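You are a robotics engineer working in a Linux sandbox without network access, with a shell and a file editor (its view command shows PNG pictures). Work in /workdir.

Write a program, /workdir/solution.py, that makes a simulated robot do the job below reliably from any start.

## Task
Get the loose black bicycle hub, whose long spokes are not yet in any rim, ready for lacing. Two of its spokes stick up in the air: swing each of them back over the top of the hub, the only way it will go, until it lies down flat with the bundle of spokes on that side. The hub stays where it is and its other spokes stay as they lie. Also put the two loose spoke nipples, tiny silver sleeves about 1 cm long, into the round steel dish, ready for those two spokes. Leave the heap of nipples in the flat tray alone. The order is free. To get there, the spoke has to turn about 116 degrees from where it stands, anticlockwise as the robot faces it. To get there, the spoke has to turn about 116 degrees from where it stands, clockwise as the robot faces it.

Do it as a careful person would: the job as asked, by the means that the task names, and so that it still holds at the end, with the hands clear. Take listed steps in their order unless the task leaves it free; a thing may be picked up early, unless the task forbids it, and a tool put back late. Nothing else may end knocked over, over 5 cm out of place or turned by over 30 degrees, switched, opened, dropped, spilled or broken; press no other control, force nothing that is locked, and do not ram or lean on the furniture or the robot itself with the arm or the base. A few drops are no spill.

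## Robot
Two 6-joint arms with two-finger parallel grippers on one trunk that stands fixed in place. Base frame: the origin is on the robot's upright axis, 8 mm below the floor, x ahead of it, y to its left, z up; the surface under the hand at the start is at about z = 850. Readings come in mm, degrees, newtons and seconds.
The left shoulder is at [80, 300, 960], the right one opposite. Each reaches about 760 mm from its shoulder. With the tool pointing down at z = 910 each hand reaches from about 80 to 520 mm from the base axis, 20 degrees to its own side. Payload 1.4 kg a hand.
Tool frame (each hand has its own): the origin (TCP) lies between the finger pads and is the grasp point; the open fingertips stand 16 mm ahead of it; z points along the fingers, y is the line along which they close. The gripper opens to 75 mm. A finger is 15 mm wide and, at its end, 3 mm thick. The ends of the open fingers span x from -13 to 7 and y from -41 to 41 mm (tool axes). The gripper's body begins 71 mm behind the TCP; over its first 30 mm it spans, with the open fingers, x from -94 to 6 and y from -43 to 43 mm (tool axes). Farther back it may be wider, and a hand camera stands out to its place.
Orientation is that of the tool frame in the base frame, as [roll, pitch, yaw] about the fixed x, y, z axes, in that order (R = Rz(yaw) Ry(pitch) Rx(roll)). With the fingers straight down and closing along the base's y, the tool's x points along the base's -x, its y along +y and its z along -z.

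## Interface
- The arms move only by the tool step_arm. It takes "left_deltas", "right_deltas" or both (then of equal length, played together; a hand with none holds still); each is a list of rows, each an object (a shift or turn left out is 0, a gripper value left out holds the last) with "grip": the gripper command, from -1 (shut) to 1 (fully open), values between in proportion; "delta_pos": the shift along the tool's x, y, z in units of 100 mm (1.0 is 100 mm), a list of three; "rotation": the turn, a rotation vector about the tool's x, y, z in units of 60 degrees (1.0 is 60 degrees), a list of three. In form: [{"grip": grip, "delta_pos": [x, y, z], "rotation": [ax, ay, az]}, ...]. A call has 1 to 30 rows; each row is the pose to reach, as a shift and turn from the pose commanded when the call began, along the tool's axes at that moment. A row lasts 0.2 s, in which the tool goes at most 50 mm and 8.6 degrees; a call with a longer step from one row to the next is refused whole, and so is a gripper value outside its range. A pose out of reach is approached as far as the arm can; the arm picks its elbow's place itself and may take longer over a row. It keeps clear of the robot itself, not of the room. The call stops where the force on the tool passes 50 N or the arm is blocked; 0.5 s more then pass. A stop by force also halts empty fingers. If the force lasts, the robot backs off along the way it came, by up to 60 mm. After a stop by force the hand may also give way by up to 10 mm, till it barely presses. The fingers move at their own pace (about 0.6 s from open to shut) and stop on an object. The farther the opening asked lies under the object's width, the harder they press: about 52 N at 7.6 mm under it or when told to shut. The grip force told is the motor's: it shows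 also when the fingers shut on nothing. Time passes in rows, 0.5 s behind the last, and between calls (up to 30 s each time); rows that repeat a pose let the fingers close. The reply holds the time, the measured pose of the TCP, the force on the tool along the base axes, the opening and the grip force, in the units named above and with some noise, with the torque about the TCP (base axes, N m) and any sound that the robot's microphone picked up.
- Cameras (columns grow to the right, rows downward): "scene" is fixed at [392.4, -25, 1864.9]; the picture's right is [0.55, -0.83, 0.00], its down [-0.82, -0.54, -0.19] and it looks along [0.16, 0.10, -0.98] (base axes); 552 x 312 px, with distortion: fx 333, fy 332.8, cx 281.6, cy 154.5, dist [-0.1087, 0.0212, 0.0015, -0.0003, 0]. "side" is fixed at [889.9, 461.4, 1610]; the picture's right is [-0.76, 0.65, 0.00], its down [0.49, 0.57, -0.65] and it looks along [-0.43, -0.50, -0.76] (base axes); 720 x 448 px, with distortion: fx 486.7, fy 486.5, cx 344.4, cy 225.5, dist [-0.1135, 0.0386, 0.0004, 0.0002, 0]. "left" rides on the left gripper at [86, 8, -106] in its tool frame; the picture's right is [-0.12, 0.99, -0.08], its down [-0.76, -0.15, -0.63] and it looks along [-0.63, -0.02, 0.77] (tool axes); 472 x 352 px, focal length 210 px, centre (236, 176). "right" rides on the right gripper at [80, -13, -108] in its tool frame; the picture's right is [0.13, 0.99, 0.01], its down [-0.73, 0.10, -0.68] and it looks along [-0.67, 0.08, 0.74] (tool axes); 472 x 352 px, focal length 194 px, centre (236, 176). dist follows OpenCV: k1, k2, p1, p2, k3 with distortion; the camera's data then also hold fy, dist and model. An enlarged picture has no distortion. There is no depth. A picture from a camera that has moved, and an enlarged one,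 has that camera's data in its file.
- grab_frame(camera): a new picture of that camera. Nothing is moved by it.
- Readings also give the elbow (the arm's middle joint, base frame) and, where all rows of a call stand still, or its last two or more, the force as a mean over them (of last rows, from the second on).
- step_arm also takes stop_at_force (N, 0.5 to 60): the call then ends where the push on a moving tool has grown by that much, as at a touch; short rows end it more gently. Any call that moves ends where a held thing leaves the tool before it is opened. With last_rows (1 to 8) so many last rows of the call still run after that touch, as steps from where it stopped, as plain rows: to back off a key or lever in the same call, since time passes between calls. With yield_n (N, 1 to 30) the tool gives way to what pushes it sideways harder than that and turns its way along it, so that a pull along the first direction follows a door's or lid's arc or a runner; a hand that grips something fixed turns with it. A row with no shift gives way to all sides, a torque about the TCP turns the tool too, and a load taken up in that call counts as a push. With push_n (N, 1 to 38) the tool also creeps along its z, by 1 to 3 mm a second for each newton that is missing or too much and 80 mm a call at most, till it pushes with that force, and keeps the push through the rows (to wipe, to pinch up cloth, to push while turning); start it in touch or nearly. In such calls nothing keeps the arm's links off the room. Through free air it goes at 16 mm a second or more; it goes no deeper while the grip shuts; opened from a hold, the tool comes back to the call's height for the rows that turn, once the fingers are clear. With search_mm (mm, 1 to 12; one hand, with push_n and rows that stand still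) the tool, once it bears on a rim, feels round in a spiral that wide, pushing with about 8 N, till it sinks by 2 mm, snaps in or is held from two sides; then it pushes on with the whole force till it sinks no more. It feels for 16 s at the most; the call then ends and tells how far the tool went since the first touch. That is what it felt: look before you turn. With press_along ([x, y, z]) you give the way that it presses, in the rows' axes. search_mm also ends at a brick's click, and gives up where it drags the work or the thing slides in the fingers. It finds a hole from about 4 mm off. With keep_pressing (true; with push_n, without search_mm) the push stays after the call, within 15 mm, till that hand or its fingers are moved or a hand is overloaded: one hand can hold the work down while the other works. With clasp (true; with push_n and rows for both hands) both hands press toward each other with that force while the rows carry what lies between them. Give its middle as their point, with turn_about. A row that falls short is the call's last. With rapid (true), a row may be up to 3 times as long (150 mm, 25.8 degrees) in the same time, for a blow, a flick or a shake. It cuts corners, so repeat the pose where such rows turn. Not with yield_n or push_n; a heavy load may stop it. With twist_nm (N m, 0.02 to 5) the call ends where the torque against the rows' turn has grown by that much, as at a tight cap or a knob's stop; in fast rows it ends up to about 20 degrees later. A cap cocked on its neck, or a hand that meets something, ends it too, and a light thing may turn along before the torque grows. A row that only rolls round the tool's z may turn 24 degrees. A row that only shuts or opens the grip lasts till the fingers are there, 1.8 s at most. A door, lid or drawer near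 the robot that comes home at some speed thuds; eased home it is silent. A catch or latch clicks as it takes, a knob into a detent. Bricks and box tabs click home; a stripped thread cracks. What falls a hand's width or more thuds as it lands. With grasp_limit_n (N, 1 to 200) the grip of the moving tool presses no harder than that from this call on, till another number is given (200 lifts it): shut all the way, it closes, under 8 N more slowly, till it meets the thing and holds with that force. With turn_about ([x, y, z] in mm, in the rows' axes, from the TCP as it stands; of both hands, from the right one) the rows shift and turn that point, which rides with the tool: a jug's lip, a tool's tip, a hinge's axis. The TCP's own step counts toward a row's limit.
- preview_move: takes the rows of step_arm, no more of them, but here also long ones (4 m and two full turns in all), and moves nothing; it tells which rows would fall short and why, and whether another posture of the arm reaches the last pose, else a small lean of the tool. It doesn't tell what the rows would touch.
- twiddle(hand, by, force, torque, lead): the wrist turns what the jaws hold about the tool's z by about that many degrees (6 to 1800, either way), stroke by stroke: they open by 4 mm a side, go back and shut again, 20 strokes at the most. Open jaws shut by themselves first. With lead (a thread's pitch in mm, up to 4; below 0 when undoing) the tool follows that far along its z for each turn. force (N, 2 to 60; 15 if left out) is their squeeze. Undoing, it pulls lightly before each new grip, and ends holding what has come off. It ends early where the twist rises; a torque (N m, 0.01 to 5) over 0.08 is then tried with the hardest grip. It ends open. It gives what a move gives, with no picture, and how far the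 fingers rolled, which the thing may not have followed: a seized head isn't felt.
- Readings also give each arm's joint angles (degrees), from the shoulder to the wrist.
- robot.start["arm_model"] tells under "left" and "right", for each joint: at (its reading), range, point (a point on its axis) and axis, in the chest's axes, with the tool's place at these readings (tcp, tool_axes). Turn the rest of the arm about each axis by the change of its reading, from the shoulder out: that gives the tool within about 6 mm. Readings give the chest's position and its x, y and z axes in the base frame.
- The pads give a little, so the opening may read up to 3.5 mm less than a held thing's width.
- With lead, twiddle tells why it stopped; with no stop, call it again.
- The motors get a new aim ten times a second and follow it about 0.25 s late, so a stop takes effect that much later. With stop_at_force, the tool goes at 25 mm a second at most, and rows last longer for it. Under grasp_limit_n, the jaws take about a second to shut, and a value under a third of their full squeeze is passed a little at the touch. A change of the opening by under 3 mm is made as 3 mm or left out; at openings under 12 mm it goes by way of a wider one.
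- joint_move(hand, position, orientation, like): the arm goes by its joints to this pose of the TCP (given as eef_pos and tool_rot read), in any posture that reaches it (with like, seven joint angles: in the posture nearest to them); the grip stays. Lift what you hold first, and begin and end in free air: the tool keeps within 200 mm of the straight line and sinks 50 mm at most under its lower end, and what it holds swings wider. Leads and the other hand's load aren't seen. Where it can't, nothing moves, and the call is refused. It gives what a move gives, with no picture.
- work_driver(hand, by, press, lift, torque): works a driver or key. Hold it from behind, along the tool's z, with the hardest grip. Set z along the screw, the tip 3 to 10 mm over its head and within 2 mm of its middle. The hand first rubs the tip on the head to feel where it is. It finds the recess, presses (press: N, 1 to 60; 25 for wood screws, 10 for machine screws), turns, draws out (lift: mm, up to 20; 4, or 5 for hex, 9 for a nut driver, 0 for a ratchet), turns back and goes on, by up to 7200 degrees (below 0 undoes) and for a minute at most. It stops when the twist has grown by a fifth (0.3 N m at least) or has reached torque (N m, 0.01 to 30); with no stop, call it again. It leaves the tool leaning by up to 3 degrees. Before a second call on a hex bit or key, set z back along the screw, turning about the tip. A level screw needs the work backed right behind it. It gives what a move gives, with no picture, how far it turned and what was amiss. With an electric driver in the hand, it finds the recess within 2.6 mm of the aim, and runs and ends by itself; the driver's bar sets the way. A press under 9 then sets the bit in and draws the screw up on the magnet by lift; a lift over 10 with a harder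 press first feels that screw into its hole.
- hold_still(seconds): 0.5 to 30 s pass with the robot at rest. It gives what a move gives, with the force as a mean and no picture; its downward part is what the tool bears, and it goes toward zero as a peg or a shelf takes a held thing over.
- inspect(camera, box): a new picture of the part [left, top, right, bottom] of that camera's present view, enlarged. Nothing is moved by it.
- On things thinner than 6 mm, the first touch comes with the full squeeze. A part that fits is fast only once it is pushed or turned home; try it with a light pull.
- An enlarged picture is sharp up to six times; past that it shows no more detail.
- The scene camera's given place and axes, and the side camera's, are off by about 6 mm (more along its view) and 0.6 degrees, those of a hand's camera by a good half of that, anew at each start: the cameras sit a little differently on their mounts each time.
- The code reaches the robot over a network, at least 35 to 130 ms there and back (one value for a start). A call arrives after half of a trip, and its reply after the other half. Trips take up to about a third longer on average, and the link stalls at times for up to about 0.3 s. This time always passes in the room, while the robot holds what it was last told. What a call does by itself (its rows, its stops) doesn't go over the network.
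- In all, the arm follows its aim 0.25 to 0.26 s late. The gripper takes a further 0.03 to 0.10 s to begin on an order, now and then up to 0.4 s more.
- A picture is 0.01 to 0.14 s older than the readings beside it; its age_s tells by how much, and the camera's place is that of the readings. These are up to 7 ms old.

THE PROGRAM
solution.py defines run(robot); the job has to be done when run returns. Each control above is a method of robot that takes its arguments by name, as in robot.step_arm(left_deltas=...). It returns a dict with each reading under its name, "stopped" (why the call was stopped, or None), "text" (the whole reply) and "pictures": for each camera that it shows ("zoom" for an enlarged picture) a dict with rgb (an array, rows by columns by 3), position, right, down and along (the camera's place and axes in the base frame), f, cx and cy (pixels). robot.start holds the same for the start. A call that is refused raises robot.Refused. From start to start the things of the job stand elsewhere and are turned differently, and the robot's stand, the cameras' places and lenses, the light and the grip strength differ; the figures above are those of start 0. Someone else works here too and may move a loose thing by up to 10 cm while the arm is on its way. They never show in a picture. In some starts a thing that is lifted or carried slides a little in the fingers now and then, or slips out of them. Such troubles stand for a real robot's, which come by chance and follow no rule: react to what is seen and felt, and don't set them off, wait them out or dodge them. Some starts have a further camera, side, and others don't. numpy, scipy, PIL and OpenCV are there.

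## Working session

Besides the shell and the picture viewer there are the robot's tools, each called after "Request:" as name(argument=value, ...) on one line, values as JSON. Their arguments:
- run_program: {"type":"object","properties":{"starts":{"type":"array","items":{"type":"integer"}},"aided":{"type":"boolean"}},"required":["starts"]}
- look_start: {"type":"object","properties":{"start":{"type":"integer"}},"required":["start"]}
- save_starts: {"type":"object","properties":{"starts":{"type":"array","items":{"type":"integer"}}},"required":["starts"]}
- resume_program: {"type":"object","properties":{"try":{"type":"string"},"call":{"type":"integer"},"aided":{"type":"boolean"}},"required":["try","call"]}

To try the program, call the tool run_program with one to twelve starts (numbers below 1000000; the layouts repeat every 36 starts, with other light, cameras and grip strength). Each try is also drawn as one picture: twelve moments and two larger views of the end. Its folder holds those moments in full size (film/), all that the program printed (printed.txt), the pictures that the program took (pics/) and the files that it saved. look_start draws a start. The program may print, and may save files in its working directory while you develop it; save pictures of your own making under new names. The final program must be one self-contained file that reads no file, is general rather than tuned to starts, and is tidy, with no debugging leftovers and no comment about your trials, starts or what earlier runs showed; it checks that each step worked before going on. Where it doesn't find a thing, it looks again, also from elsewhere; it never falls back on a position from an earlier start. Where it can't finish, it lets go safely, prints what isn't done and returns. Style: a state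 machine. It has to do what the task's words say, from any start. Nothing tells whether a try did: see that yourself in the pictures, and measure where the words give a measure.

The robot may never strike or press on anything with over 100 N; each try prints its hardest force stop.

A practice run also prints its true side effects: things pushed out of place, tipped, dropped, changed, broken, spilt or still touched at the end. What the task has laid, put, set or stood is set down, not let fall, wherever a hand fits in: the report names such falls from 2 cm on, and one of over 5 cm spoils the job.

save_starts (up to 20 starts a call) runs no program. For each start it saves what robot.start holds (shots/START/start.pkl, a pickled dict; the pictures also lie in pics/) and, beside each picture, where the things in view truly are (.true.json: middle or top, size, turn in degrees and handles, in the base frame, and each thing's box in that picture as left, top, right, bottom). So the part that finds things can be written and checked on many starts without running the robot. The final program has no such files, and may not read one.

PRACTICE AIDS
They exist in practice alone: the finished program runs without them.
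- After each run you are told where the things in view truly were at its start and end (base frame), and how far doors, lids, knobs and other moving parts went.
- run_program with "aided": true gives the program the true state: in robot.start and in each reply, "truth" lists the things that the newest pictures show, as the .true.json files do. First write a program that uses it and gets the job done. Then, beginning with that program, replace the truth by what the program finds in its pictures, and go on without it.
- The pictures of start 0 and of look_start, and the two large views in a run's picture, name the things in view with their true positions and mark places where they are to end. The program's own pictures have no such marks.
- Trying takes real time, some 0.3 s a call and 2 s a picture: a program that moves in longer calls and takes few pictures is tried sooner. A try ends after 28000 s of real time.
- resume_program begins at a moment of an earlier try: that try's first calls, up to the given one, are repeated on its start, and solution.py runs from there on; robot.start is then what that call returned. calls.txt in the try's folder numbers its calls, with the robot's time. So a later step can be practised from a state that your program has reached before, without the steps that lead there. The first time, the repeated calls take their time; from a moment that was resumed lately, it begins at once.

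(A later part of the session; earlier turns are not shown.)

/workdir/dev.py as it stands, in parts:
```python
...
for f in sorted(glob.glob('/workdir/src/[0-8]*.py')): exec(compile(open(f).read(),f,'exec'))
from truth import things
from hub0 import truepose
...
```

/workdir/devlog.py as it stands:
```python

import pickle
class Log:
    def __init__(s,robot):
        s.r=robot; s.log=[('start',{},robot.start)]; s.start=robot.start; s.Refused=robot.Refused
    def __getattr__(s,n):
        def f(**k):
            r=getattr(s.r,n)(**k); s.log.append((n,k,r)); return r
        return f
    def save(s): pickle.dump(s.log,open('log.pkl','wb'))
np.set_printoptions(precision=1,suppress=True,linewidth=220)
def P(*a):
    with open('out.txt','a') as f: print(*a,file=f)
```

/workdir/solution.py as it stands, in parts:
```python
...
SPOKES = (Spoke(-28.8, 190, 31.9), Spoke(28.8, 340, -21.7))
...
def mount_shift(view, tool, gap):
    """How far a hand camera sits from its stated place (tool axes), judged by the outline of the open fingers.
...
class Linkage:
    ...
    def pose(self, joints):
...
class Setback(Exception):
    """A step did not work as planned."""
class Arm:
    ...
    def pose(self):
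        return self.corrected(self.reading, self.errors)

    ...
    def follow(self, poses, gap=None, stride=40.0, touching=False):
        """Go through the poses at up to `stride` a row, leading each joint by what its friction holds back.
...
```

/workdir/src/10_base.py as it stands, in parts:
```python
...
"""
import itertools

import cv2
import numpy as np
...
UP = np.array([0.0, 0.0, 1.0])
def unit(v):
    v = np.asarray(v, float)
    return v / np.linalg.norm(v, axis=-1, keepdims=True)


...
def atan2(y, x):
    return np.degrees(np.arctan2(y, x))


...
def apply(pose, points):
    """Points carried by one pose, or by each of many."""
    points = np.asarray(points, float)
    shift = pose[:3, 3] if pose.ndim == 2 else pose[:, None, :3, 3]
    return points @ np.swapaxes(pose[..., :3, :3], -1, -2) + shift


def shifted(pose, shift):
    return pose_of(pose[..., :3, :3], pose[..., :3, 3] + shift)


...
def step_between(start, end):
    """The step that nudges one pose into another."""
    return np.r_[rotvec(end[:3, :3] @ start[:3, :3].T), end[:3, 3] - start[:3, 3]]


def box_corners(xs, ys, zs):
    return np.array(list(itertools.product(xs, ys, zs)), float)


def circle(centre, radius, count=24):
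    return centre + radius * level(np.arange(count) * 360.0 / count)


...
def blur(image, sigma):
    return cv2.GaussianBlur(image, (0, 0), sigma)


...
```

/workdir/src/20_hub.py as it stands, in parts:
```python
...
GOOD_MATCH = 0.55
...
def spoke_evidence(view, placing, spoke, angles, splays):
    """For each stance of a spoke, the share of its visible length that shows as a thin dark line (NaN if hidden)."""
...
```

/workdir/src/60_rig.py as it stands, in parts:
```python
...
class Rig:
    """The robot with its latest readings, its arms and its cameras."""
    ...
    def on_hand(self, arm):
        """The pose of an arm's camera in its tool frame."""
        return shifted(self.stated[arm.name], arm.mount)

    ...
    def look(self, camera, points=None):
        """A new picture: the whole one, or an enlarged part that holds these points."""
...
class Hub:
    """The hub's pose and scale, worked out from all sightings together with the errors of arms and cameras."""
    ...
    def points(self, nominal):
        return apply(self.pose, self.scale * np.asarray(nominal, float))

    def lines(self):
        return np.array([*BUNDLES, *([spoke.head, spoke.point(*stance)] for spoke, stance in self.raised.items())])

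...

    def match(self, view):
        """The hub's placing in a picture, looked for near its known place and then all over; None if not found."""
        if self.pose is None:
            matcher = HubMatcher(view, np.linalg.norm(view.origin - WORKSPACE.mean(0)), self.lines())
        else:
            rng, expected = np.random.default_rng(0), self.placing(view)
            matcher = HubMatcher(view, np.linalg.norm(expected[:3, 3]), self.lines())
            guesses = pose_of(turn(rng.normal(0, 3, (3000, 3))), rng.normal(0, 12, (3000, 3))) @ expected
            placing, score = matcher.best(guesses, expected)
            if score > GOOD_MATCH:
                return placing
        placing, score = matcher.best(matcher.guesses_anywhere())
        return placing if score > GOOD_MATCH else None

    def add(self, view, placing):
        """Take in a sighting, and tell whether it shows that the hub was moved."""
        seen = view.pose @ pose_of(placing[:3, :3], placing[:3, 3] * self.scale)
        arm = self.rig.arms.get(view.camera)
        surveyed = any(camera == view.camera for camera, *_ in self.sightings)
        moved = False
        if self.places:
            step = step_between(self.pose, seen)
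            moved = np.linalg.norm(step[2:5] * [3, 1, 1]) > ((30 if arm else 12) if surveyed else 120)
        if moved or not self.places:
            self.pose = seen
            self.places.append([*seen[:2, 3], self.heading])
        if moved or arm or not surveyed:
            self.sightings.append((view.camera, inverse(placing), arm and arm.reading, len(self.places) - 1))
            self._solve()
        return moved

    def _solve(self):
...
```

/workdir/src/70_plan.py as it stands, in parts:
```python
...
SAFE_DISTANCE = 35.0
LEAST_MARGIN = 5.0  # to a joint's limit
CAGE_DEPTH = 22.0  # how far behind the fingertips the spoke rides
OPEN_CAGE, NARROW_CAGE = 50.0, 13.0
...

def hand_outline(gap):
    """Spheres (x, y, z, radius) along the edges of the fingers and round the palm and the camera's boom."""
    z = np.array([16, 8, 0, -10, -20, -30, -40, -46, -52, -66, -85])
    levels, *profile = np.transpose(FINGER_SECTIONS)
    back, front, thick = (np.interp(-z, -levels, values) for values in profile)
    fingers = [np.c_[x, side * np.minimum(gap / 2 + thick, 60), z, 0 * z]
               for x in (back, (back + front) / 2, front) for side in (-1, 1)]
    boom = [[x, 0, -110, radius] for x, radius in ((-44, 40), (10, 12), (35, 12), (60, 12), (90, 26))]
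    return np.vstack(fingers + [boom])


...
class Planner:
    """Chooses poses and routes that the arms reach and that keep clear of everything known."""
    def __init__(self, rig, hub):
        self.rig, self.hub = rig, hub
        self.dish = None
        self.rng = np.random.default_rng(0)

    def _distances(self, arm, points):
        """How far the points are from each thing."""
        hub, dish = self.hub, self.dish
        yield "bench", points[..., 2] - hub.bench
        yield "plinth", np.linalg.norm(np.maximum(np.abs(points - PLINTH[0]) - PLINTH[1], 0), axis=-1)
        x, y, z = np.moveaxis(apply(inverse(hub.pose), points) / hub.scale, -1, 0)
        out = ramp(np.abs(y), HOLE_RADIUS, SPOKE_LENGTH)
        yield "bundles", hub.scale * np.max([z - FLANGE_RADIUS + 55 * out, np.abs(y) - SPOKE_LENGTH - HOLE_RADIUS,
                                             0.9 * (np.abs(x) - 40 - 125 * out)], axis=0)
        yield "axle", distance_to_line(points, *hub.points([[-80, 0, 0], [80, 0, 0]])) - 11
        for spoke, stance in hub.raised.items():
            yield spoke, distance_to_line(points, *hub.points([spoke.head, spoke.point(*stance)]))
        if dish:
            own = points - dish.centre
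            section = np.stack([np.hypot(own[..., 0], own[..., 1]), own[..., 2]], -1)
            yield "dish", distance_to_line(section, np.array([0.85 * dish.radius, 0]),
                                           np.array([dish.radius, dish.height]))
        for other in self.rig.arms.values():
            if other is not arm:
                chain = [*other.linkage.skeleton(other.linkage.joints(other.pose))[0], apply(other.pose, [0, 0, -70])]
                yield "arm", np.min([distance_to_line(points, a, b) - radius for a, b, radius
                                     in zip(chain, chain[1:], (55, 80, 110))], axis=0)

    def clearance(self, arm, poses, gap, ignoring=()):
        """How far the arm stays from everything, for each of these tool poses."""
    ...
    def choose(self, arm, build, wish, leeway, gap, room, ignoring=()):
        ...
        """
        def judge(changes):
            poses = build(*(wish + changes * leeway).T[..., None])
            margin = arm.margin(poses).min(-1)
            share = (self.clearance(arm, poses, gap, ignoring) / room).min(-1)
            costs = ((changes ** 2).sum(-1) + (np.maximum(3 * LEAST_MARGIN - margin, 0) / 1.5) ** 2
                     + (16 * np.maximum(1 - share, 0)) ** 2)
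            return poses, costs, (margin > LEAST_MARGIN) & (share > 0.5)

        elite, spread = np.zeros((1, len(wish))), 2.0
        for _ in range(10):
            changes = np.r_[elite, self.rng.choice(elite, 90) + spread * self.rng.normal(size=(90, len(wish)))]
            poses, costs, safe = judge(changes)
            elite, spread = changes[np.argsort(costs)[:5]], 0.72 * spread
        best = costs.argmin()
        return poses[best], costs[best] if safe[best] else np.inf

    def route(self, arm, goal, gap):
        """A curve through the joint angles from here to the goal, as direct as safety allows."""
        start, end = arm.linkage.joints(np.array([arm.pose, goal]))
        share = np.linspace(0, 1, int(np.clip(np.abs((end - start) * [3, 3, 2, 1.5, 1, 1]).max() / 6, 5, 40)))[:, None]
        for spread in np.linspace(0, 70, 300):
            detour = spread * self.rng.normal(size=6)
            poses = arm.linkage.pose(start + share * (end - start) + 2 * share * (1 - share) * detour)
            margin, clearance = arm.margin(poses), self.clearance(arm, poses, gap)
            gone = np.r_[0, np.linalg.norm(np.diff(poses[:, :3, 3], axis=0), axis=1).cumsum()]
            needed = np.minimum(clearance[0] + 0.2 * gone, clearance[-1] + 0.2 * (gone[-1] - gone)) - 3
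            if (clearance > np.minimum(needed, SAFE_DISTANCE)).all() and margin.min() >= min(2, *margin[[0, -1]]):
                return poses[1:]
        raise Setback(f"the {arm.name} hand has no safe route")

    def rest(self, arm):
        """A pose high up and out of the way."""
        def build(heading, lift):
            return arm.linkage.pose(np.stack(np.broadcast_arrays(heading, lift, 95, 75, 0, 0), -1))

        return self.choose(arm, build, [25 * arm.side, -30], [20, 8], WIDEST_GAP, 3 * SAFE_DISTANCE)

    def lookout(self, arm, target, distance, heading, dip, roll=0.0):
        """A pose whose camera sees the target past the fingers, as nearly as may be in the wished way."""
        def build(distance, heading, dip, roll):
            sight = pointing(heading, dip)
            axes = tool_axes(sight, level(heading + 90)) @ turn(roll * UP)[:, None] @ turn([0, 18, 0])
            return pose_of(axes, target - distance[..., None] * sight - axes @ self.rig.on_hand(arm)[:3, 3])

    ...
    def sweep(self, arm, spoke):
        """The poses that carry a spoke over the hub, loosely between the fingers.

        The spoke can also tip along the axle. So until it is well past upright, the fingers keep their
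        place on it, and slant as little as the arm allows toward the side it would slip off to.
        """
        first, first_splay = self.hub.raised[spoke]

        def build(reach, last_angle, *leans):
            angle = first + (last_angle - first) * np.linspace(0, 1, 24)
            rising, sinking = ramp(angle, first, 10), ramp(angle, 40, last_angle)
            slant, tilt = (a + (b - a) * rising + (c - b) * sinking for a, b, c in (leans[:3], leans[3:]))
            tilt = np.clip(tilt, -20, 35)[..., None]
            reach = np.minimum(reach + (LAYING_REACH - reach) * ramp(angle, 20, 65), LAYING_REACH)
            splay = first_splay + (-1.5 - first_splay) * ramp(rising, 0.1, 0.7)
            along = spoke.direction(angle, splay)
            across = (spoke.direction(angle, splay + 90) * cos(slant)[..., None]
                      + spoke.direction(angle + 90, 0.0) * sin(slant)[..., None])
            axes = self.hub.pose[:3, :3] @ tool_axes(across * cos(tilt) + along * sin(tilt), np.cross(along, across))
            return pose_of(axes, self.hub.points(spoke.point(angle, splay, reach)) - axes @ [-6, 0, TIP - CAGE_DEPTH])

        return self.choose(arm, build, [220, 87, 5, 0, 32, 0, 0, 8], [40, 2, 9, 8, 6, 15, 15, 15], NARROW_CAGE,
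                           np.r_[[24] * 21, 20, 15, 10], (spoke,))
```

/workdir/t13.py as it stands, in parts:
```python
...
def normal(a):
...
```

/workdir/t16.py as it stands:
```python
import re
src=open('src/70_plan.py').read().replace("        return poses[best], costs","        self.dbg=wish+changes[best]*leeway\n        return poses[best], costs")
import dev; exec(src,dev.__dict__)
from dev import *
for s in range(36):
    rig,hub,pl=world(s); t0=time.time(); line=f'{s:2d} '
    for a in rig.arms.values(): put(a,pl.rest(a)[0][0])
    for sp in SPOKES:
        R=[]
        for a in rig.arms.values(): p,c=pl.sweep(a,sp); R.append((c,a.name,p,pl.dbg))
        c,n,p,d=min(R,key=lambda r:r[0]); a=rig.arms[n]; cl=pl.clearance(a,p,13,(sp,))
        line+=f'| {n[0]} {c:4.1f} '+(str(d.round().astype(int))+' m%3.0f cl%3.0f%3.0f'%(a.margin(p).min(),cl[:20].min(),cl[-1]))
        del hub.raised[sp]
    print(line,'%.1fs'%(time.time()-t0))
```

```bash
cd /workdir && python - <<'E'
s=open('src/70_plan.py').read()
a=s.index("        def judge(changes):"); b=s.index("    def route(")
s=s[:a]+'''        def judge(changes):
            poses = build(*(wish + changes * leeway).T[..., None])
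            margin, share = arm.margin(poses), self.clearance(arm, poses, gap, ignoring) / room
            faults = np.c_[changes, np.maximum(3 * LEAST_MARGIN - margin, 0) / 3, 16 * np.maximum(1 - share, 0)]
            return faults, poses, ((margin > LEAST_MARGIN) & (share > 0.5)).all(-1)

        def slopes(change):
            faults = judge(change + 0.02 * np.eye(len(wish) + 1, len(wish)))[0]
            return (faults[:-1] - faults[-1]).T / 0.02

        samples = self.rng.normal(size=(150, len(wish))) * np.linspace(0, 3, 150)[:, None]
        fits = [least_squares(lambda change: judge(change[None])[0][0], start, slopes, ftol=0.003, max_nfev=25)
                for start in samples[np.argsort(np.linalg.norm(judge(samples)[0], axis=1))[:3]]]
        faults, poses, safe = (result[0] for result in judge(min(fits, key=lambda fit: fit.cost).x[None]))
        return poses, faults @ faults if safe else np.inf

'''+s[b:]
open('src/70_plan.py','w').write(s)
s=open('t16.py').read()
s=s.replace('''replace("        return poses[best], costs","        self.dbg=wish+changes[best]*leeway\\n        return poses[best], costs")''','''replace("        return poses, faults @","        self.dbg=wish+min(fits, key=lambda fit: fit.cost).x*leeway\\n        return poses, faults @")''').replace("range(36)","(0,1,3,8,11,17,23,24,31)")
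open('t16.py','w').write(s)
E
python t16.py
```

```text
 0 | r 41.5 [121  87 -25  -6  32  12 -25   8] m  8 cl 20 10| l  9.9 [207  86 -14   4  31  18   0   8] m 10 cl 23 10 2.6s
 1 | r  0.6 [220  85   5   0  31   0   0   9] m 15 cl 28 10| l  1.7 [220  84   5   0  30   0   0  10] m 23 cl 27 10 2.3s
 3 | r  0.4 [207  86   4   0  32   6   0   8] m 15 cl 35 10| l 26.3 [207  85 -27  -1  31  22   3   9] m  6 cl 23 10 3.1s
 8 | r  0.7 [221  85   5   1  31   0  -3   9] m 15 cl 27 10| l  2.1 [222  84   5   3  31   0  -6   9] m 15 cl 29 10 2.7s
11 | r  1.4 [191  87   1   0  32  12   0   8] m 15 cl 35 10| l  4.9 [214  85  -8   1  31  21  -2   8] m 14 cl 24 10 3.0s
17 | l  3.7 [236  86  -3   0  31 -20  -4   7] m 13 cl 29 10| l  7.2 [234  84   5   8  33  -2 -24 -10] m 14 cl 51 10 2.8s
23 | r  0.3 [211  86   5  -1  31   5  -1   7] m 15 cl 34 10| l 10.7 [211  85 -17   2  30  20   3   5] m 11 cl 23 10 3.1s
24 | r  0.5 [205  87   3   0  32   7   0   8] m 15 cl 35 10| l  7.2 [212  85 -11   6  31  21  -5   7] m 12 cl 24 10 2.9s
31 | r 15.3 [114  87 -20  -2  32   6  -4   9] m 13 cl 23 10| l  inf [206  85 -20  -1  31  19   7   9] m  4 cl 22 10 2.9s
```

```bash
cd /workdir && python - <<'E'
s=open('src/70_plan.py').read()
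s=s.replace('''def hand_outline(gap):
    """Spheres (x, y, z, radius) along the edges of the fingers and round the palm and the camera's boom."""''','''def hand_outline(gap, camera):
    """Spheres (x, y, z, radius) along the edges of the fingers and round the palm, the camera and its boom."""''')
s=s.replace('''    boom = [[x, 0, -110, radius] for x, radius in ((-44, 40), (10, 12), (35, 12), (60, 12), (90, 26))]
''','''    boom = np.c_[np.linspace([-44, 0, -110], apply(camera, [0, 0, -12]), 6), [38, 8, 8, 8, 8, 22]]
''')
s=s.replace("hand_outline(gap)\n","hand_outline(gap, self.rig.on_hand(arm))\n")
s=s.replace("LEAST_MARGIN = 5.0  # to a joint's limit","LEAST_MARGIN, GOOD_MARGIN = 2.0, 15.0  # to a joint's limit").replace("3 * LEAST_MARGIN","GOOD_MARGIN")
s=s.replace("np.r_[[24] * 21, 20, 15, 10]","np.r_[[20] * 22, 15, 10]")
open('src/70_plan.py','w').write(s)
E
python t16.py
cat > src/80_job.py <<'E'


# ---------------------------------------------------------------- the job

HUB_SPAN = box_corners((-170, 170), (-320, 320), (-33,))


class Job:
    """The state machine. Each state does one step, checks it, and returns the next state."""

    def __init__(self, robot):
        self.rig = Rig(robot)
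        self.hub = Hub(self.rig)
        self.planner = Planner(self.rig, self.hub)
        self.arm = None  # the arm at work
        self.spoke = None  # the spoke being laid

    # ---- moving and looking

    def go(self, arm, plan, gap=None):
        """Take an arm to the first pose of a plan."""
        poses, cost = plan
        if not np.isfinite(cost):
            raise Setback(f"the {arm.name} hand has no safe pose there")
        arm.follow(self.planner.route(arm, poses[0], max(arm.gap, gap or 0)), gap)

    def employ(self, arm):
        """Make this the arm at work, with the other one out of its way."""
        if self.arm not in (None, arm):
            self.go(self.arm, self.planner.rest(self.arm))
        self.arm = arm

    def employ_best(self, plan_for):
        """Employ the arm that has the better plan, supposing that the other one makes room."""
        with self.planner.one_arm_only():
            costs = {arm: plan_for(arm)[1] - (arm is self.arm) for arm in self.rig.arms.values()}
        if not np.isfinite(min(costs.values())):
            raise Setback("neither hand can get there safely")
        self.employ(min(costs, key=costs.get))

    def lift(self, arm, height):
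        """Straight up, as far toward this height as the joints allow."""
        poses = shifted(arm.pose, np.linspace(0.1, 1, 10)[:, None] * height * UP)
        poses = poses[np.cumprod(arm.margin(poses) > LEAST_MARGIN) > 0]
        if len(poses):
            arm.follow(poses)

    def sight_hub(self, camera):
        """Look at the hub. Gives the picture, the hub's placing in it (None if unseen) and whether it has moved."""
        hub = self.hub
        if hub.pose is None:
            view = self.rig.look(camera)
            placing = hub.match(view, 0.3)
            if placing is None:
                return view, None, False
            span = apply(view.pose @ placing, 1.15 * hub.lines().reshape(-1, 3))
        else:
            span = hub.points(1.15 * hub.lines().reshape(-1, 3)) if camera in self.rig.fixed else None
        view = self.rig.look(camera, span)
        placing = hub.match(view)
        return view, placing, placing is not None and hub.add(view, placing)

    def judge_spokes(self, sights):
        """Work out from several sights of the hub which spokes still stand, and how."""
        raised = {}
        for spoke in SPOKES:
            angles, splays = np.meshgrid(np.arange(spoke.stop - 4, 12, 0.2), np.arange(-36, 36, 0.4))
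            evidence = np.array([maximum_filter(np.nan_to_num(
                spoke_evidence(view, placing, spoke, angles, splays), nan=-1), 5) for view, placing in sights])
            seen = evidence >= 0
            scores = blur(np.where(seen, evidence, 0).sum(0) / np.maximum(seen.sum(0), 2), 1.0)
            best = scores.argmax()
            P('spoke', spoke.name, '%.2f' % scores.max(), angles.flat[best].round(1), splays.flat[best].round(1), evidence.reshape(len(sights), -1)[:, best].round(2).tolist())  # DEV
            if scores.max() > 0.6:
                raised[spoke] = (angles.flat[best], splays.flat[best])
        self.hub.raised = raised

    # ---- states

    def find_hub(self):
        for arm in self.rig.arms.values():
            shift, score = mount_shift(self.rig.lenses[arm.name], arm.reading, arm.gap)
            if score > 0.3:
                arm.mount = shift
        for camera in self.rig.fixed:
            self.sight_hub(camera)
        for arm in self.rig.arms.values():
            self.lift(arm, 80)
            self.go(arm, self.planner.rest(arm), 0)
        return self.survey_hub

    def survey_hub(self):
        hub, arm = self.hub, self.arm
        sights = []
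        bearing = atan2(*(hub.pose[:3, 3] - arm.linkage.foot)[1::-1])
        for turned, dip, roll in ((10, 48, 0), (-25, 48, -25), (-5, 45, 45)):
            side = -arm.side
            self.go(arm, self.planner.lookout(arm, hub.points([0, 0, 30]), 370, bearing + side * turned, dip, side * roll), 0)
            view, placing, moved = self.sight_hub(arm.name)
            if moved:
                sights.clear()
            if placing is not None:
                sights.append((view, placing))
        return sights
E
python - <<'E'
s=open('/workdir/src/60_rig.py').read()
s=s.replace("def match(self, view):","def match(self, view, good=GOOD_MATCH):").replace("if score > GOOD_MATCH:\n","P('track', view.camera, '%.2f' % score)  # DEV\n            if score > good:\n").replace("        return placing if score > GOOD_MATCH else None","        P('search', view.camera, '%.2f' % score)  # DEV\n        return placing if score > good else None")
s=s.replace("            self._solve()\n        return moved","            self._solve()\n        P('hub', moved, self.pose[:3, 3], '%.1f %.3f' % (self.heading, self.scale), arm and arm.errors)  # DEV\n        return moved")
open('/workdir/src/60_rig.py','w').write(s)
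s=open('/workdir/src/70_plan.py').read()
s=s.replace("        self.dish = None\n","        self.dish = None\n        self.arms = list(rig.arms.values())  # those that count as being in the way\n").replace("for other in self.rig.arms.values():","for other in self.arms:")
s=s.replace("    def _distances(","""    @contextmanager
    def one_arm_only(self):
        arms, self.arms = self.arms, []
        try:
            yield
        finally:
            self.arms = arms

    def _distances(""")
open('/workdir/src/70_plan.py','w').write(s)
s=open('/workdir/src/10_base.py').read().replace("import itertools\n","import itertools\nfrom contextlib import contextmanager\n"); open('/workdir/src/10_base.py','w').write(s)
s=open('/workdir/dev.py').read().replace("from truth import","def P(*a): pass\nfrom truth import"); open('/workdir/dev.py','w').write(s)
E
cat > e4.py <<'E'
def run(robot):
    rb=Log(robot); job=Job(rb); rig,hub,pl=job.rig,job.hub,job.planner
    def spokes(T):
        out={}
        for t in T:
            if t['name']=='spoke':
                d=np.subtract(t['centre'],t['pivot']); out[tuple(t['pivot'])]=(t['now'],round(float(np.degrees(np.arcsin(-unit(d)@unit(t['axis'])))),1))
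        return out
    S0=spokes(robot.start['truth'])
    def tr():
        o=[]
        for p,(q,s) in spokes(rig.readings['truth']).items():
            p0=min(S0,key=lambda a:np.linalg.norm(np.subtract(a,p)))
            if np.linalg.norm(np.subtract(p0,p))>3.5: S0[p]=(q,s); continue
            if abs(S0[p0][0])>131 or abs(q-S0[p0][0])>2 or abs(s-S0[p0][1])>1.5: o.append((S0[p0],(q,s)))
        return o[:5]
    def data(tag):
        for c in rig.fixed:
            rig.look(c,hub.points(box_corners((-390,-90),(-260,280),(-33,20))))
    try:
        job.find_hub(); data(0)
        for spoke in SPOKES:
            job.employ_best(lambda a:pl.sweep(a,spoke)); a=job.arm
            sights=job.survey_hub(); keep=dict(hub.raised); job.judge_spokes(sights); hub.raised=keep
            path,cost=pl.sweep(a,spoke); P(a.name,'cost',cost,a.margin(path).min())
            pre=shifted(path[0],-path[0][:3,2]*65); job.go(a,([pre],cost),OPEN_CAGE); rig.look(a.name)
            for c in rig.fixed: job.sight_hub(c)
            a.follow(shifted(path[0],-np.linspace(50,0,4)[:,None]*path[0][:3,2]),stride=20); P('in',step_between(path[0],a.pose),tr()); rig.look(a.name)
            gaps=np.interp(np.arange(24),[0,3],[OPEN_CAGE,NARROW_CAGE])
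            a.follow(path[1:15],gaps[1:15],stride=25); P('mid',step_between(path[14],a.pose),tr()); rig.look('scene',circle(a.pose[:3,3],110)+UP*np.tile([-60,60],12)[:,None])
            a.follow(path[15:],stride=20); P('end',step_between(path[-1],a.pose),tr(),'tip',apply(a.pose,[0,0,16])[2]-hub.bench); rig.look('scene',circle(a.pose[:3,3],110)+UP*np.tile([-60,60],12)[:,None]); rig.look(a.name)
            out=hub.pose[:3,1]*spoke.side*45-path[-1][:3,2]*28
            a.follow(shifted(path[-1],np.linspace(0,1,7)[1:,None]*out),stride=10); P('out',tr())
            job.lift(a,80); P('up',tr()); del hub.raised[spoke]
            for y,dist,dip in ((spoke.side*130,230,72),(spoke.side*60,380,65)):
                t=hub.points([-200,y,-33]); plan=pl.lookout(a,t,dist,atan2(*(t-a.linkage.foot)[1::-1]),dip); P('lookout',plan[1])
                if np.isfinite(plan[1]): job.go(a,plan,0); rig.look(a.name); rig.look(a.name,circle(hub.points([-182,spoke.side*127,-30]),45))
        job.judge_spokes(job.survey_hub())
        job.go(a,pl.rest(a))
        for c in rig.fixed: job.sight_hub(c)
    finally: rb.save()
E
cat src/[1-8]*.py devlog.py e4.py > solution.py
```

```text
 0 | r 14.9 [117  87 -15   8  32  17   3   8] m 12 cl 20 10| l  8.0 [199  86 -12   5  31  16   1   9] m 11 cl 20 10 3.1s
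 1 | r  0.6 [220  85   5   0  31   0   0   9] m 15 cl 28 10| l  1.8 [220  84   5   0  31   0  -1   5] m 25 cl 25 10 2.6s
 3 | r  0.4 [207  86   4   0  32   6   0   8] m 15 cl 35 10| l 16.6 [191  85 -23   5  32  19  -6   8] m 10 cl 19 10 3.2s
 8 | r  0.7 [221  85   5   1  31   0  -3   9] m 15 cl 27 10| l  2.1 [222  84   5   3  31   0  -6   9] m 15 cl 32 10 2.9s
11 | r  1.4 [191  87   1   0  32  12   0   8] m 15 cl 35 10| l  3.6 [198  86  -6   1  31  15  -1   9] m 14 cl 20 10 3.1s
17 | l  3.7 [236  86  -3   0  31 -20  -4   7] m 13 cl 29 10| l  7.2 [235  84   5   8  32  -2 -24 -11] m 14 cl 50 10 3.0s
23 | r  0.3 [211  86   5  -1  31   5  -1   7] m 15 cl 34 10| l  9.6 [208  85 -17   2  31  21   3   5] m 12 cl 20 10 3.2s
24 | r  0.5 [205  87   3   0  32   7   0   8] m 15 cl 35 10| l  4.6 [192  86  -8   3  31  16  -3   9] m 14 cl 20 10 3.1s
31 | r  9.6 [126  86 -10   0  32  14   0   8] m 14 cl 20 10| l 20.1 [196  86 -20   9  30  18   1   2] m  7 cl 19 10 2.8s
```

Request:
run_program(starts=[31,17,3], aided=true)

```text
start 31: the program ran to its end; ended at 147 s after 73 calls; force stops 0; side effects: none; picture: runs/007_start31/film.png
truly, at the start (base frame, mm): spoke middle [750.0, -6.0, 992.0], turned to -131.8 degrees (shut -132.0, open 132.0); spoke middle [704.0, 78.0, 985.0], turned to 131.8 degrees (shut -132.0, open 132.0); spoke nipple middle [529.0, -76.0, 836.0], turned -92.0 degrees; steel parts dish middle [437.0, 51.0, 857.0], turned 74.0 degrees; spoke nipple middle [550.0, 181.0, 836.0], turned -92.0 degrees; spoke middle [634.0, 171.0, 860.0], turned to 61.4 degrees (shut -132.0, open 132.0); spoke middle [651.0, 187.0, 853.0], turned to 17.8 degrees (shut -132.0, open 132.0); spoke middle [673.0, 189.0, 845.0], turned to -25.9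 degrees (shut -132.0, open 132.0); spoke middle [648.0, -123.0, 860.0], turned to -60.9 degrees (shut -132.0, open 132.0); spoke middle [658.0, -136.0, 853.0], turned to -17.8 degrees (shut -132.0, open 132.0); spoke middle [637.0, -103.0, 863.0], turned to -102.4 degrees (shut -132.0, open 132.0); spoke middle [669.0, -136.0, 846.0], turned to 26.2 degrees (shut -132.0, open 132.0); spoke middle [693.0, 178.0, 842.0], turned to -68.9 degrees (shut -132.0, open 132.0); spoke middle [710.0, 193.0, 851.0], turned to -5.2 degrees (shut -132.0, open 132.0); spoke middle [707.0, 185.0, 844.0], turned to -48.1 degrees (shut -132.0, open 132.0); spoke middle [713.0, 189.0, 859.0], turned to 38.1 degrees (shut -132.0, open 132.0)
truly, at the end (base frame, mm): spoke middle [765.0, 190.0, 849.0], turned to -15.8 degrees (shut -132.0, open 132.0); spoke middle [703.0, -140.0, 851.0], turned to 4.8 degrees (shut -132.0, open 132.0); spoke nipple middle [529.0, -76.0, 836.0], turned -92.0 degrees; steel parts dish middle [437.0, 51.0, 857.0], turned 74.0 degrees; spoke nipple middle [550.0, 181.0, 836.0], turned -92.0 degrees; front axle nut middle [374.0, -758.0, 838.0], turned -124.0 degrees; rear axle nut middle [442.0, -738.0, 838.0], turned -151.0 degrees
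truly, parts that move: spoke turns from -132 (shut) to 132 (open) degrees: -131.8 at the start, -131.8 to -131.8 on the way, -131.8 at the end; spoke turns from -132 (shut) to 132 (open) degrees: 131.8 at the start, 131.8 to 131.8 on the way, 131.8 at the end; spoke turns from -132 (shut) to 132 (open) degrees: 61.4 at the start, 61.4 to 61.4 on the way, 61.4 at the end; spoke turns from -132 (shut) to 132 (open) degrees: 17.8 at the start, 17.8 to 17.8 on the way, 17.8 at the end; spoke turns from -132 (shut) to 132 (open) degrees: -25.9 at the start, -25.9 to -25.9 on the way, -25.9 at the end; spoke turns from -132 (shut) to 132 (open) degrees: -60.9 at the start, -60.9 to -60.9 on the way, -60.9 at the end; spoke turns from -132 (shut) to 132 (open) degrees: -17.8 at the start, -17.8 to -17.8 on the way, -17.8 at the end; spoke turns from -132 (shut) to 132 (open) degrees: -102.4 at the start, -102.4 to -102.4 on the way, -102.4 at the end

start 17: the program ran to its end; ended at 119 s after 70 calls; force stops 0; side effects: none; picture: runs/007_start17/film.png
truly, at the start (base frame, mm): spoke middle [459.0, 383.0, 891.0], turned to -131.8 degrees (shut -132.0, open 132.0); spoke middle [377.0, 409.0, 884.0], turned to 131.8 degrees (shut -132.0, open 132.0); steel parts dish middle [230.0, 229.0, 768.0], turned -120.0 degrees; spoke nipple middle [232.0, 364.0, 750.0], turned -48.0 degrees; spoke middle [274.0, 424.0, 772.0], turned to 61.5 degrees (shut -132.0, open 132.0); spoke middle [324.0, 478.0, 775.0], turned to 80.3 degrees (shut -132.0, open 132.0); spoke middle [275.0, 445.0, 765.0], turned to 17.8 degrees (shut -132.0, open 132.0); spoke middle [314.0, 486.0, 771.0], turned to 38.1 degrees (shut -132.0, open 132.0); spoke middle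 [288.0, 461.0, 758.0], turned to -25.9 degrees (shut -132.0, open 132.0); spoke middle [310.0, 487.0, 763.0], turned to -5.2 degrees (shut -132.0, open 132.0); spoke middle [344.0, 501.0, 775.0], turned to 69.9 degrees (shut -132.0, open 132.0); spoke middle [307.0, 467.0, 755.0], turned to -68.9 degrees (shut -132.0, open 132.0); spoke middle [312.0, 480.0, 757.0], turned to -48.1 degrees (shut -132.0, open 132.0); spoke middle [320.0, 468.0, 755.0], turned to -89.2 degrees (shut -132.0, open 132.0); spoke middle [340.0, 511.0, 769.0], turned to 27.3 degrees (shut -132.0, open 132.0); spoked rear hub middle [425.0, 389.0, 778.0], turned -48.0 degrees
truly, at the end (base frame, mm): spoke middle [349.0, 521.0, 762.0], turned to -15.8 degrees (shut -132.0, open 132.0); spoke middle [509.0, 263.0, 764.0], turned to 4.9 degrees (shut -132.0, open 132.0); spoke nipple middle [379.0, 186.0, 750.0], turned -48.0 degrees; steel parts dish middle [230.0, 229.0, 768.0], turned -120.0 degrees; spoke nipple middle [232.0, 364.0, 750.0], turned -48.0 degrees; spoke middle [274.0, 424.0, 772.0], turned to 61.7 degrees (shut -132.0, open 132.0); spoke middle [275.0, 445.0, 766.0], turned to 18.1 degrees (shut -132.0, open 132.0); spoke middle [324.0, 478.0, 776.0], turned to 80.5 degrees (shut -132.0, open 132.0); spoke middle [314.0, 486.0, 771.0], turned to 38.4 degrees (shut -132.0, open 132.0); spoke middle [288.0, 461.0, 758.0], turned to -25.6 degrees (shut -132.0, open 132.0); spoke middle [344.0, 501.0, 775.0], turned to 70.2 degrees (shut -132.0, open 132.0); spoke middle [310.0, 487.0, 764.0], turned to -4.9 degrees (shut -132.0, open 132.0); spoke middle [307.0, 467.0, 756.0], turned to -68.6 degrees (shut -132.0, open 132.0); spoke middle [312.0, 480.0, 757.0], turned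 to -47.8 degrees (shut -132.0, open 132.0); spoke middle [320.0, 468.0, 755.0], turned to -88.9 degrees (shut -132.0, open 132.0); spoke middle [340.0, 511.0, 769.0], turned to 27.6 degrees (shut -132.0, open 132.0)
truly, parts that move: spoke turns from -132 (shut) to 132 (open) degrees: -131.8 at the start, -131.8 to -131.8 on the way, -131.8 at the end; spoke turns from -132 (shut) to 132 (open) degrees: 131.8 at the start, 4.9 to 131.8 on the way, 4.9 at the end; spoke turns from -132 (shut) to 132 (open) degrees: 61.5 at the start, 61.5 to 61.5 on the way, 61.5 at the end; spoke turns from -132 (shut) to 132 (open) degrees: 80.3 at the start, 80.3 to 80.5 on the way, 80.5 at the end; spoke turns from -132 (shut) to 132 (open) degrees: 17.8 at the start, 17.8 to 17.8 on the way, 17.8 at the end; spoke turns from -132 (shut) to 132 (open) degrees: 38.1 at the start, 38.1 to 38.1 on the way, 38.1 at the end; spoke turns from -132 (shut) to 132 (open) degrees: -25.9 at the start, -25.9 to -25.9 on the way, -25.9 at the end; spoke turns from -132 (shut) to 132 (open) degrees: -5.2 at the start, -5.2 to -5.2 on the way, -5.2 at the end

start 3: the program crashed; ended at 72 s after 36 calls; force stops 0; side effects: none; picture: runs/007_start3/film.png
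truly, at the start (base frame, mm): spoke middle [723.0, -43.0, 1003.0], turned to -131.8 degrees (shut -132.0, open 132.0); spoke middle [668.0, 35.0, 996.0], turned to 131.8 degrees (shut -132.0, open 132.0); spoke nipple middle [512.0, -138.0, 847.0], turned -86.0 degrees; steel parts dish middle [451.0, 1.0, 868.0], turned -73.0 degrees; spoke middle [588.0, 119.0, 871.0], turned to 61.4 degrees (shut -132.0, open 132.0); spoke middle [603.0, 137.0, 864.0], turned to 17.7 degrees (shut -132.0, open 132.0); spoke middle [622.0, -152.0, 874.0], turned to -102.4 degrees (shut -132.0, open 132.0); spoke middle [635.0, -171.0, 871.0], turned to -60.9 degrees (shut -132.0, open 132.0); spoke middle [625.0, 142.0, 856.0], turned to -25.9 degrees (shut -132.0, open 132.0); spoke middle [647.0, -182.0, 864.0], turned to -17.8 degrees (shut -132.0, open 132.0); spoke middle [658.0, -182.0, 857.0], turned to 26.2 degrees (shut -132.0, open 132.0); spoke middle [646.0, 133.0, 853.0], turned to -68.9 degrees (shut -132.0, open 132.0); spoke middle [662.0, 149.0, 862.0], turned to -5.2 degrees (shut -132.0, open 132.0); spoke middle [659.0, 142.0, 855.0], turned to -48.1 degrees (shut -132.0, open 132.0); tiny yellow leaf middle [625.0, 499.0, 845.0], turned -117.0 degrees; spoke middle [665.0, 146.0, 870.0], turned to 38.1 degrees (shut -132.0, open 132.0)
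truly, at the end (base frame, mm): spoke middle [723.0, -43.0, 1004.0], turned to -131.8 degrees (shut -132.0, open 132.0); spoke middle [686.0, -183.0, 862.0], turned to 4.8 degrees (shut -132.0, open 132.0); spoke nipple middle [512.0, -138.0, 847.0], turned -86.0 degrees; steel parts dish middle [451.0, 1.0, 868.0], turned -73.0 degrees; spoke middle [622.0, -152.0, 874.0], turned to -102.6 degrees (shut -132.0, open 132.0); spoke middle [635.0, -171.0, 871.0], turned to -61.1 degrees (shut -132.0, open 132.0); spoke middle [647.0, -182.0, 864.0], turned to -17.9 degrees (shut -132.0, open 132.0); spoke middle [658.0, -181.0, 857.0], turned to 26.0 degrees (shut -132.0, open 132.0); spoke middle [670.0, -169.0, 853.0], turned to 68.5 degrees (shut -132.0, open 132.0); spoke middle [691.0, -165.0, 876.0], turned to -80.7 degrees (shut -132.0, open 132.0); spoke middle [688.0, -179.0, 870.0], turned to -38.5 degrees (shut -132.0, open 132.0); spoke middle [680.0, -176.0, 855.0], turned to 47.6 degrees (shut -132.0, open 132.0); spoke middle [588.0, 119.0, 871.0], turned to 61.6 degrees (shut -132.0, open 132.0); spoked rear hub middle [697.0, -15.0, 879.0], turned -86.0 degrees; spoke middle [724.0, -158.0, 876.0], turned to -90.9 degrees (shut -132.0, open 132.0); spoke middle [603.0, 136.0, 864.0], turned to 17.9 degrees (shut -132.0, open 132.0)
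truly, parts that move: spoke turns from -132 (shut) to 132 (open) degrees: -131.8 at the start, -131.8 to -131.8 on the way, -131.8 at the end; spoke turns from -132 (shut) to 132 (open) degrees: 131.8 at the start, 131.8 to 131.8 on the way, 131.8 at the end; spoke turns from -132 (shut) to 132 (open) degrees: 61.4 at the start, 61.4 to 61.4 on the way, 61.4 at the end; spoke turns from -132 (shut) to 132 (open) degrees: 17.7 at the start, 17.7 to 17.7 on the way, 17.7 at the end; spoke turns from -132 (shut) to 132 (open) degrees: -102.4 at the start, -102.4 to -102.4 on the way, -102.4 at the end; spoke turns from -132 (shut) to 132 (open) degrees: -60.9 at the start, -60.9 to -60.9 on the way, -60.9 at the end; spoke turns from -132 (shut) to 132 (open) degrees: -25.9 at the start, -25.9 to -25.9 on the way, -25.9 at the end; spoke turns from -132 (shut) to 132 (open) degrees: -17.8 at the start, -17.9 to -17.8 on the way, -17.9 at the end
Traceback (most recent call last):
  File "solution.py", line 1088, in run
    job.employ_best(lambda a:pl.sweep(a,spoke)); a=job.arm
    ~~~~~~~~~~~~~~~^^^^^^^^^^^^^^^^^^^^^^^^^^^^
  File "solution.py", line 986, in employ_best
    raise Setback("neither hand can get there safely")
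<run_path>.Setback: neither hand can get there safely
```

```bash
cd /workdir && for s in 31 17 3; do echo == $s; cat runs/007_start$s/out.txt | awk '/^(track|search)/{printf "%s ",$0;next}{print}' | cut -c1-190; done
```

```text
== 31
search scene 0.73 search scene 0.87 hub False [703.   11.1 921.7] -2.3 0.970 None
track side 0.93 hub False [725.4  21.4 867.9] -2.2 1.026 None
track right 0.85 hub False [723.3  23.5 866. ] -2.3 1.027 [-1.2  0.   0.1  2.7  1.9 -0.4]
track right 0.81 hub False [723.   23.2 865.6] -2.3 1.027 [-1.3  0.1  0.1  2.7  2.1 -0.6]
track right 0.83 hub False [724.2  23.7 866.5] -2.3 1.026 [-1.5  0.1  0.1  2.5  2.7 -1. ]
spoke near 0.93 -33.1 3.6 [-1.0, 1.0, 0.86]
spoke far 0.89 -21.7 -1.2 [0.91, 0.94, 0.84]
right cost 8.608905299511965 13.800069732571941
track scene 0.87 hub False [724.2  23.7 866.5] -2.3 1.026 None
track side 0.93 hub False [724.2  23.7 866.5] -2.3 1.026 None
in [-0.2  0.5  0.2 -0.9  0.6 -6. ] [((-131.8, -1.9), (-131.8, -1.9)), ((131.8, 2.0), (131.8, 2.0))]
mid [-0.3  0.5 -0.2  0.3 -0.3 -8.4] [((-131.8, -1.9), (-131.8, -1.9)), ((131.8, 2.0), (56.3, 2.0))]
end [ 0.3 -0.4  0.2 -0.3  0.4  1.7] [((-131.8, -1.9), (-131.8, -1.9)), ((131.8, 2.0), (4.8, 5.1))] tip 34.361615804855774
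out [((-131.8, -1.9), (-131.8, -1.9)), ((131.8, 2.0), (4.8, 5.1))]
up [((-131.8, -1.9), (-131.8, -1.9)), ((131.8, 2.0), (4.8, 5.1))]
lookout 4.162785826057322
lookout 5.01115590192506
track left 0.78 hub False [724.9  23.4 866.5] -2.3 1.026 [-0.1 -0.1  0.1  1.1  0.3 -2.2]
track left 0.75 hub False [725.1  23.1 866.9] -2.3 1.026 [-0.2 -0.1  0.2  1.   0.3 -2.2]
track left 0.80 hub False [725.2  23.  867.1] -2.3 1.026 [-0.1 -0.1  0.2  1.   0.1 -2.1]
spoke near 0.37 -2.9 -34.8 [0.3, 0.48, 0.35]
spoke far 0.88 -23.7 2.0 [0.86, 0.89, 0.89]
left cost 15.410730754816655 8.496822971871406
track scene 0.84 hub False [725.2  23.  867.1] -2.3 1.026 None
track side 0.92 hub False [725.2  23.  867.1] -2.3 1.026 None
in [-0.5 -1.1 -0.4 -0.8 -1.1  7.5] [((-131.8, -1.9), (-131.8, -1.9)), ((131.8, 2.0), (4.8, 5.1))]
mid [-0.   0.8  0.2  1.7  0.  -8.2] [((-131.8, -1.9), (-63.2, -0.5)), ((131.8, 2.0), (4.8, 5.1))]
end [ 0.3  0.3  0.2  0.3  0.9 -1.4] [((-131.8, -1.9), (-21.7, -0.3)), ((131.8, 2.0), (4.8, 5.1))] tip 32.09224575805172
out [((-131.8, -1.9), (-15.8, 0.9)), ((131.8, 2.0), (4.8, 5.1))]
up [((-131.8, -1.9), (-15.8, 0.9)), ((131.8, 2.0), (4.8, 5.1))]
lookout 4.174858373598868
lookout 5.207800956748933
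track left 0.75 hub False [725.5  23.1 866.8] -2.3 1.026 [-0.2 -0.2  0.2  1.   0.2 -2.1]
track left 0.73 hub False [725.5  22.9 867. ] -2.3 1.026 [-0.2 -0.2  0.2  1.   0.1 -2.1]
track left 0.78 hub False [725.5  23.  866.9] -2.3 1.026 [-0.2 -0.2  0.2  1.   0.1 -2.1]
spoke near 0.33 -35.5 -30.0 [0.37, 0.27, 0.37]
spoke far 0.28 -23.9 -34.8 [0.3, 0.3, 0.26]
track scene 0.84 hub False [725.5  23.  866.9] -2.3 1.026 None
track side 0.90 hub False [725.5  23.  866.9] -2.3 1.026 None
== 17
search scene 0.85 search scene 0.93 hub False [424.  404.8 724.3] 41.6 0.970 None
track side 0.92 hub False [432.2 393.6 781.7] 41.7 0.916 None
track left 0.82 hub False [429.6 389.8 778.9] 41.8 0.918 [ 0.4  0.3 -0.2 -0.3 -1.3 -1.5]
track left 0.79 hub False [428.6 389.6 777.8] 41.9 0.919 [ 0.6  0.1 -0.2 -0.1 -1.2 -1.3]
track left 0.83 hub False [428.  388.8 776.9] 41.9 0.920 [ 0.4  0.2 -0.3  0.2 -1.4 -1.6]
spoke near 0.57 -31.7 2.0 [0.7, 0.49, 0.55]
spoke far 0.76 -24.9 3.6 [-1.0, 0.69, 0.84]
left cost 3.6867314710950434 12.984575796850407
track scene 0.94 hub False [428.  388.8 776.9] 41.9 0.920 None
track side 0.92 hub False [428.  388.8 776.9] 41.9 0.920 None
in [-0.4 -0.3 -0.4  2.1 -0.8  0.5] [((-131.8, -2.4), (-131.8, -2.4)), ((131.8, 2.3), (131.8, 2.3))]
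mid [-0.7 -1.2  0.   1.  -1.2  3.9] [((-131.8, -2.4), (-131.8, -2.1)), ((131.8, 2.3), (59.1, -1.6))]
end [-0.1 -0.4  0.4 -0.5  3.   2.3] [((-131.8, -2.4), (-131.8, -2.1)), ((131.8, 2.3), (13.6, -1.9))] tip 33.71686904424712
out [((-131.8, -2.4), (-131.8, -2.4)), ((131.8, 2.3), (4.9, 2.2))]
up [((-131.8, -2.4), (-131.8, -2.4)), ((131.8, 2.3), (4.9, 2.2))]
lookout 0.12451648124167357
lookout 0.0023532983729202825
track left 0.80 hub False [427.7 389.1 776.7] 41.9 0.920 [ 0.4  0.2 -0.2  0.1 -1.3 -1.6]
track left 0.77 hub False [427.5 389.3 776.5] 41.9 0.920 [ 0.5  0.2 -0.2  0.1 -1.4 -1.5]
track left 0.78 hub False [426.8 389.2 775.5] 41.9 0.921 [ 0.3  0.2 -0.2  0.3 -1.3 -1.8]
spoke near 0.65 -6.7 -35.2 [0.62, 1.0, 0.46]
spoke far 0.72 -21.1 -3.2 [-1.0, 0.68, 0.75]
left cost 7.274951668322708 14.01345367248939
track scene 0.92 hub False [426.8 389.2 775.5] 41.9 0.921 None
track side 0.90 hub False [426.8 389.2 775.5] 41.9 0.921 None
in [-0.2 -0.2 -0.2  0.4  1.1  3.1] [((-131.8, -2.4), (-131.8, -2.4)), ((131.8, 2.3), (4.9, 2.2))]
mid [-0.5  1.  -0.3 -0.9 -1.2 -5.6] [((-131.8, -2.4), (-64.1, -1.1)), ((131.8, 2.3), (4.9, 2.2))]
end [ 1.  -0.   0.1  0.1  3.8  2.1] [((-131.8, -2.4), (-23.2, 0.6)), ((131.8, 2.3), (4.9, 2.2))] tip 34.43663991296751
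out [((-131.8, -2.4), (-15.8, 2.5)), ((131.8, 2.3), (4.9, 2.2))]
up [((-131.8, -2.4), (-15.8, 2.5)), ((131.8, 2.3), (4.9, 2.2))]
lookout 12.27368522378849
lookout 0.8257852410949079
track left 0.79 hub False [426.7 389.2 775.7] 41.9 0.921 [ 0.3  0.2 -0.2  0.3 -1.3 -1.7]
track left 0.77 hub False [426.9 390.  775.5] 41.9 0.921 [ 0.4  0.4 -0.3  0.2 -1.3 -1.6]
track left 0.80 hub False [426.8 389.9 775.2] 41.9 0.921 [ 0.4  0.4 -0.3  0.3 -1.3 -1.7]
spoke near 0.66 -6.9 -35.2 [0.61, 0.93, 0.54]
spoke far 0.48 10.3 -36.0 [0.54, 0.41, 0.5]
track scene 0.88 hub False [426.8 389.9 775.2] 41.9 0.921 None
track side 0.86 hub False [426.8 389.9 775.2] 41.9 0.921 None
== 3
search scene 0.72 search scene 0.90 hub False [680.9  -6.4 909.1] 3.8 0.970 None
track side 0.88 hub False [700.3 -15.1 875.5] 3.9 1.017 None
track right 0.74 hub False [702.9 -15.1 882.5] 4.0 1.014 [ 0.3 -0.6 -0.3 -2.1 -0.3  2.6]
track right 0.74 hub False [704.5 -15.3 882.5] 4.0 1.014 [ 0.6 -0.6 -0.3 -2.2 -0.9  2.9]
track right 0.77 hub False [706.6 -14.4 881.3] 4.0 1.016 [ 0.4 -0.5 -0.3 -2.4 -0.5  2.6]
spoke near 0.71 -34.9 5.6 [0.97, 0.59, 0.59]
spoke far 0.79 -21.7 -1.6 [0.77, 0.77, 0.85]
right cost 0.7825756197600199 14.701960542661965
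track scene 0.90 hub False [706.6 -14.4 881.3] 4.0 1.016 None
track side 0.90 hub False [706.6 -14.4 881.3] 4.0 1.016 None
in [-0.2  0.1  0.1 -0.9  1.1  0.5] [((-131.8, -1.9), (-131.8, -1.9)), ((131.8, 1.7), (131.8, 1.7))]
mid [ 0.1  0.3 -0.1  0.6 -0.7 -5.1] [((-131.8, -1.9), (-131.8, -1.9)), ((131.8, 1.7), (57.1, 0.5))]
end [ 0.1 -0.5  0.1  1.5  1.2  5.8] [((-131.8, -1.9), (-131.8, -1.9)), ((131.8, 1.7), (4.8, 2.8))] tip 38.336726592581385
out [((-131.8, -1.9), (-131.8, -1.9)), ((131.8, 1.7), (4.8, 2.8))]
up [((-131.8, -1.9), (-131.8, -1.9)), ((131.8, 1.7), (4.8, 2.8))]
lookout 5.4553919012559495
lookout 7.50400637627497
```

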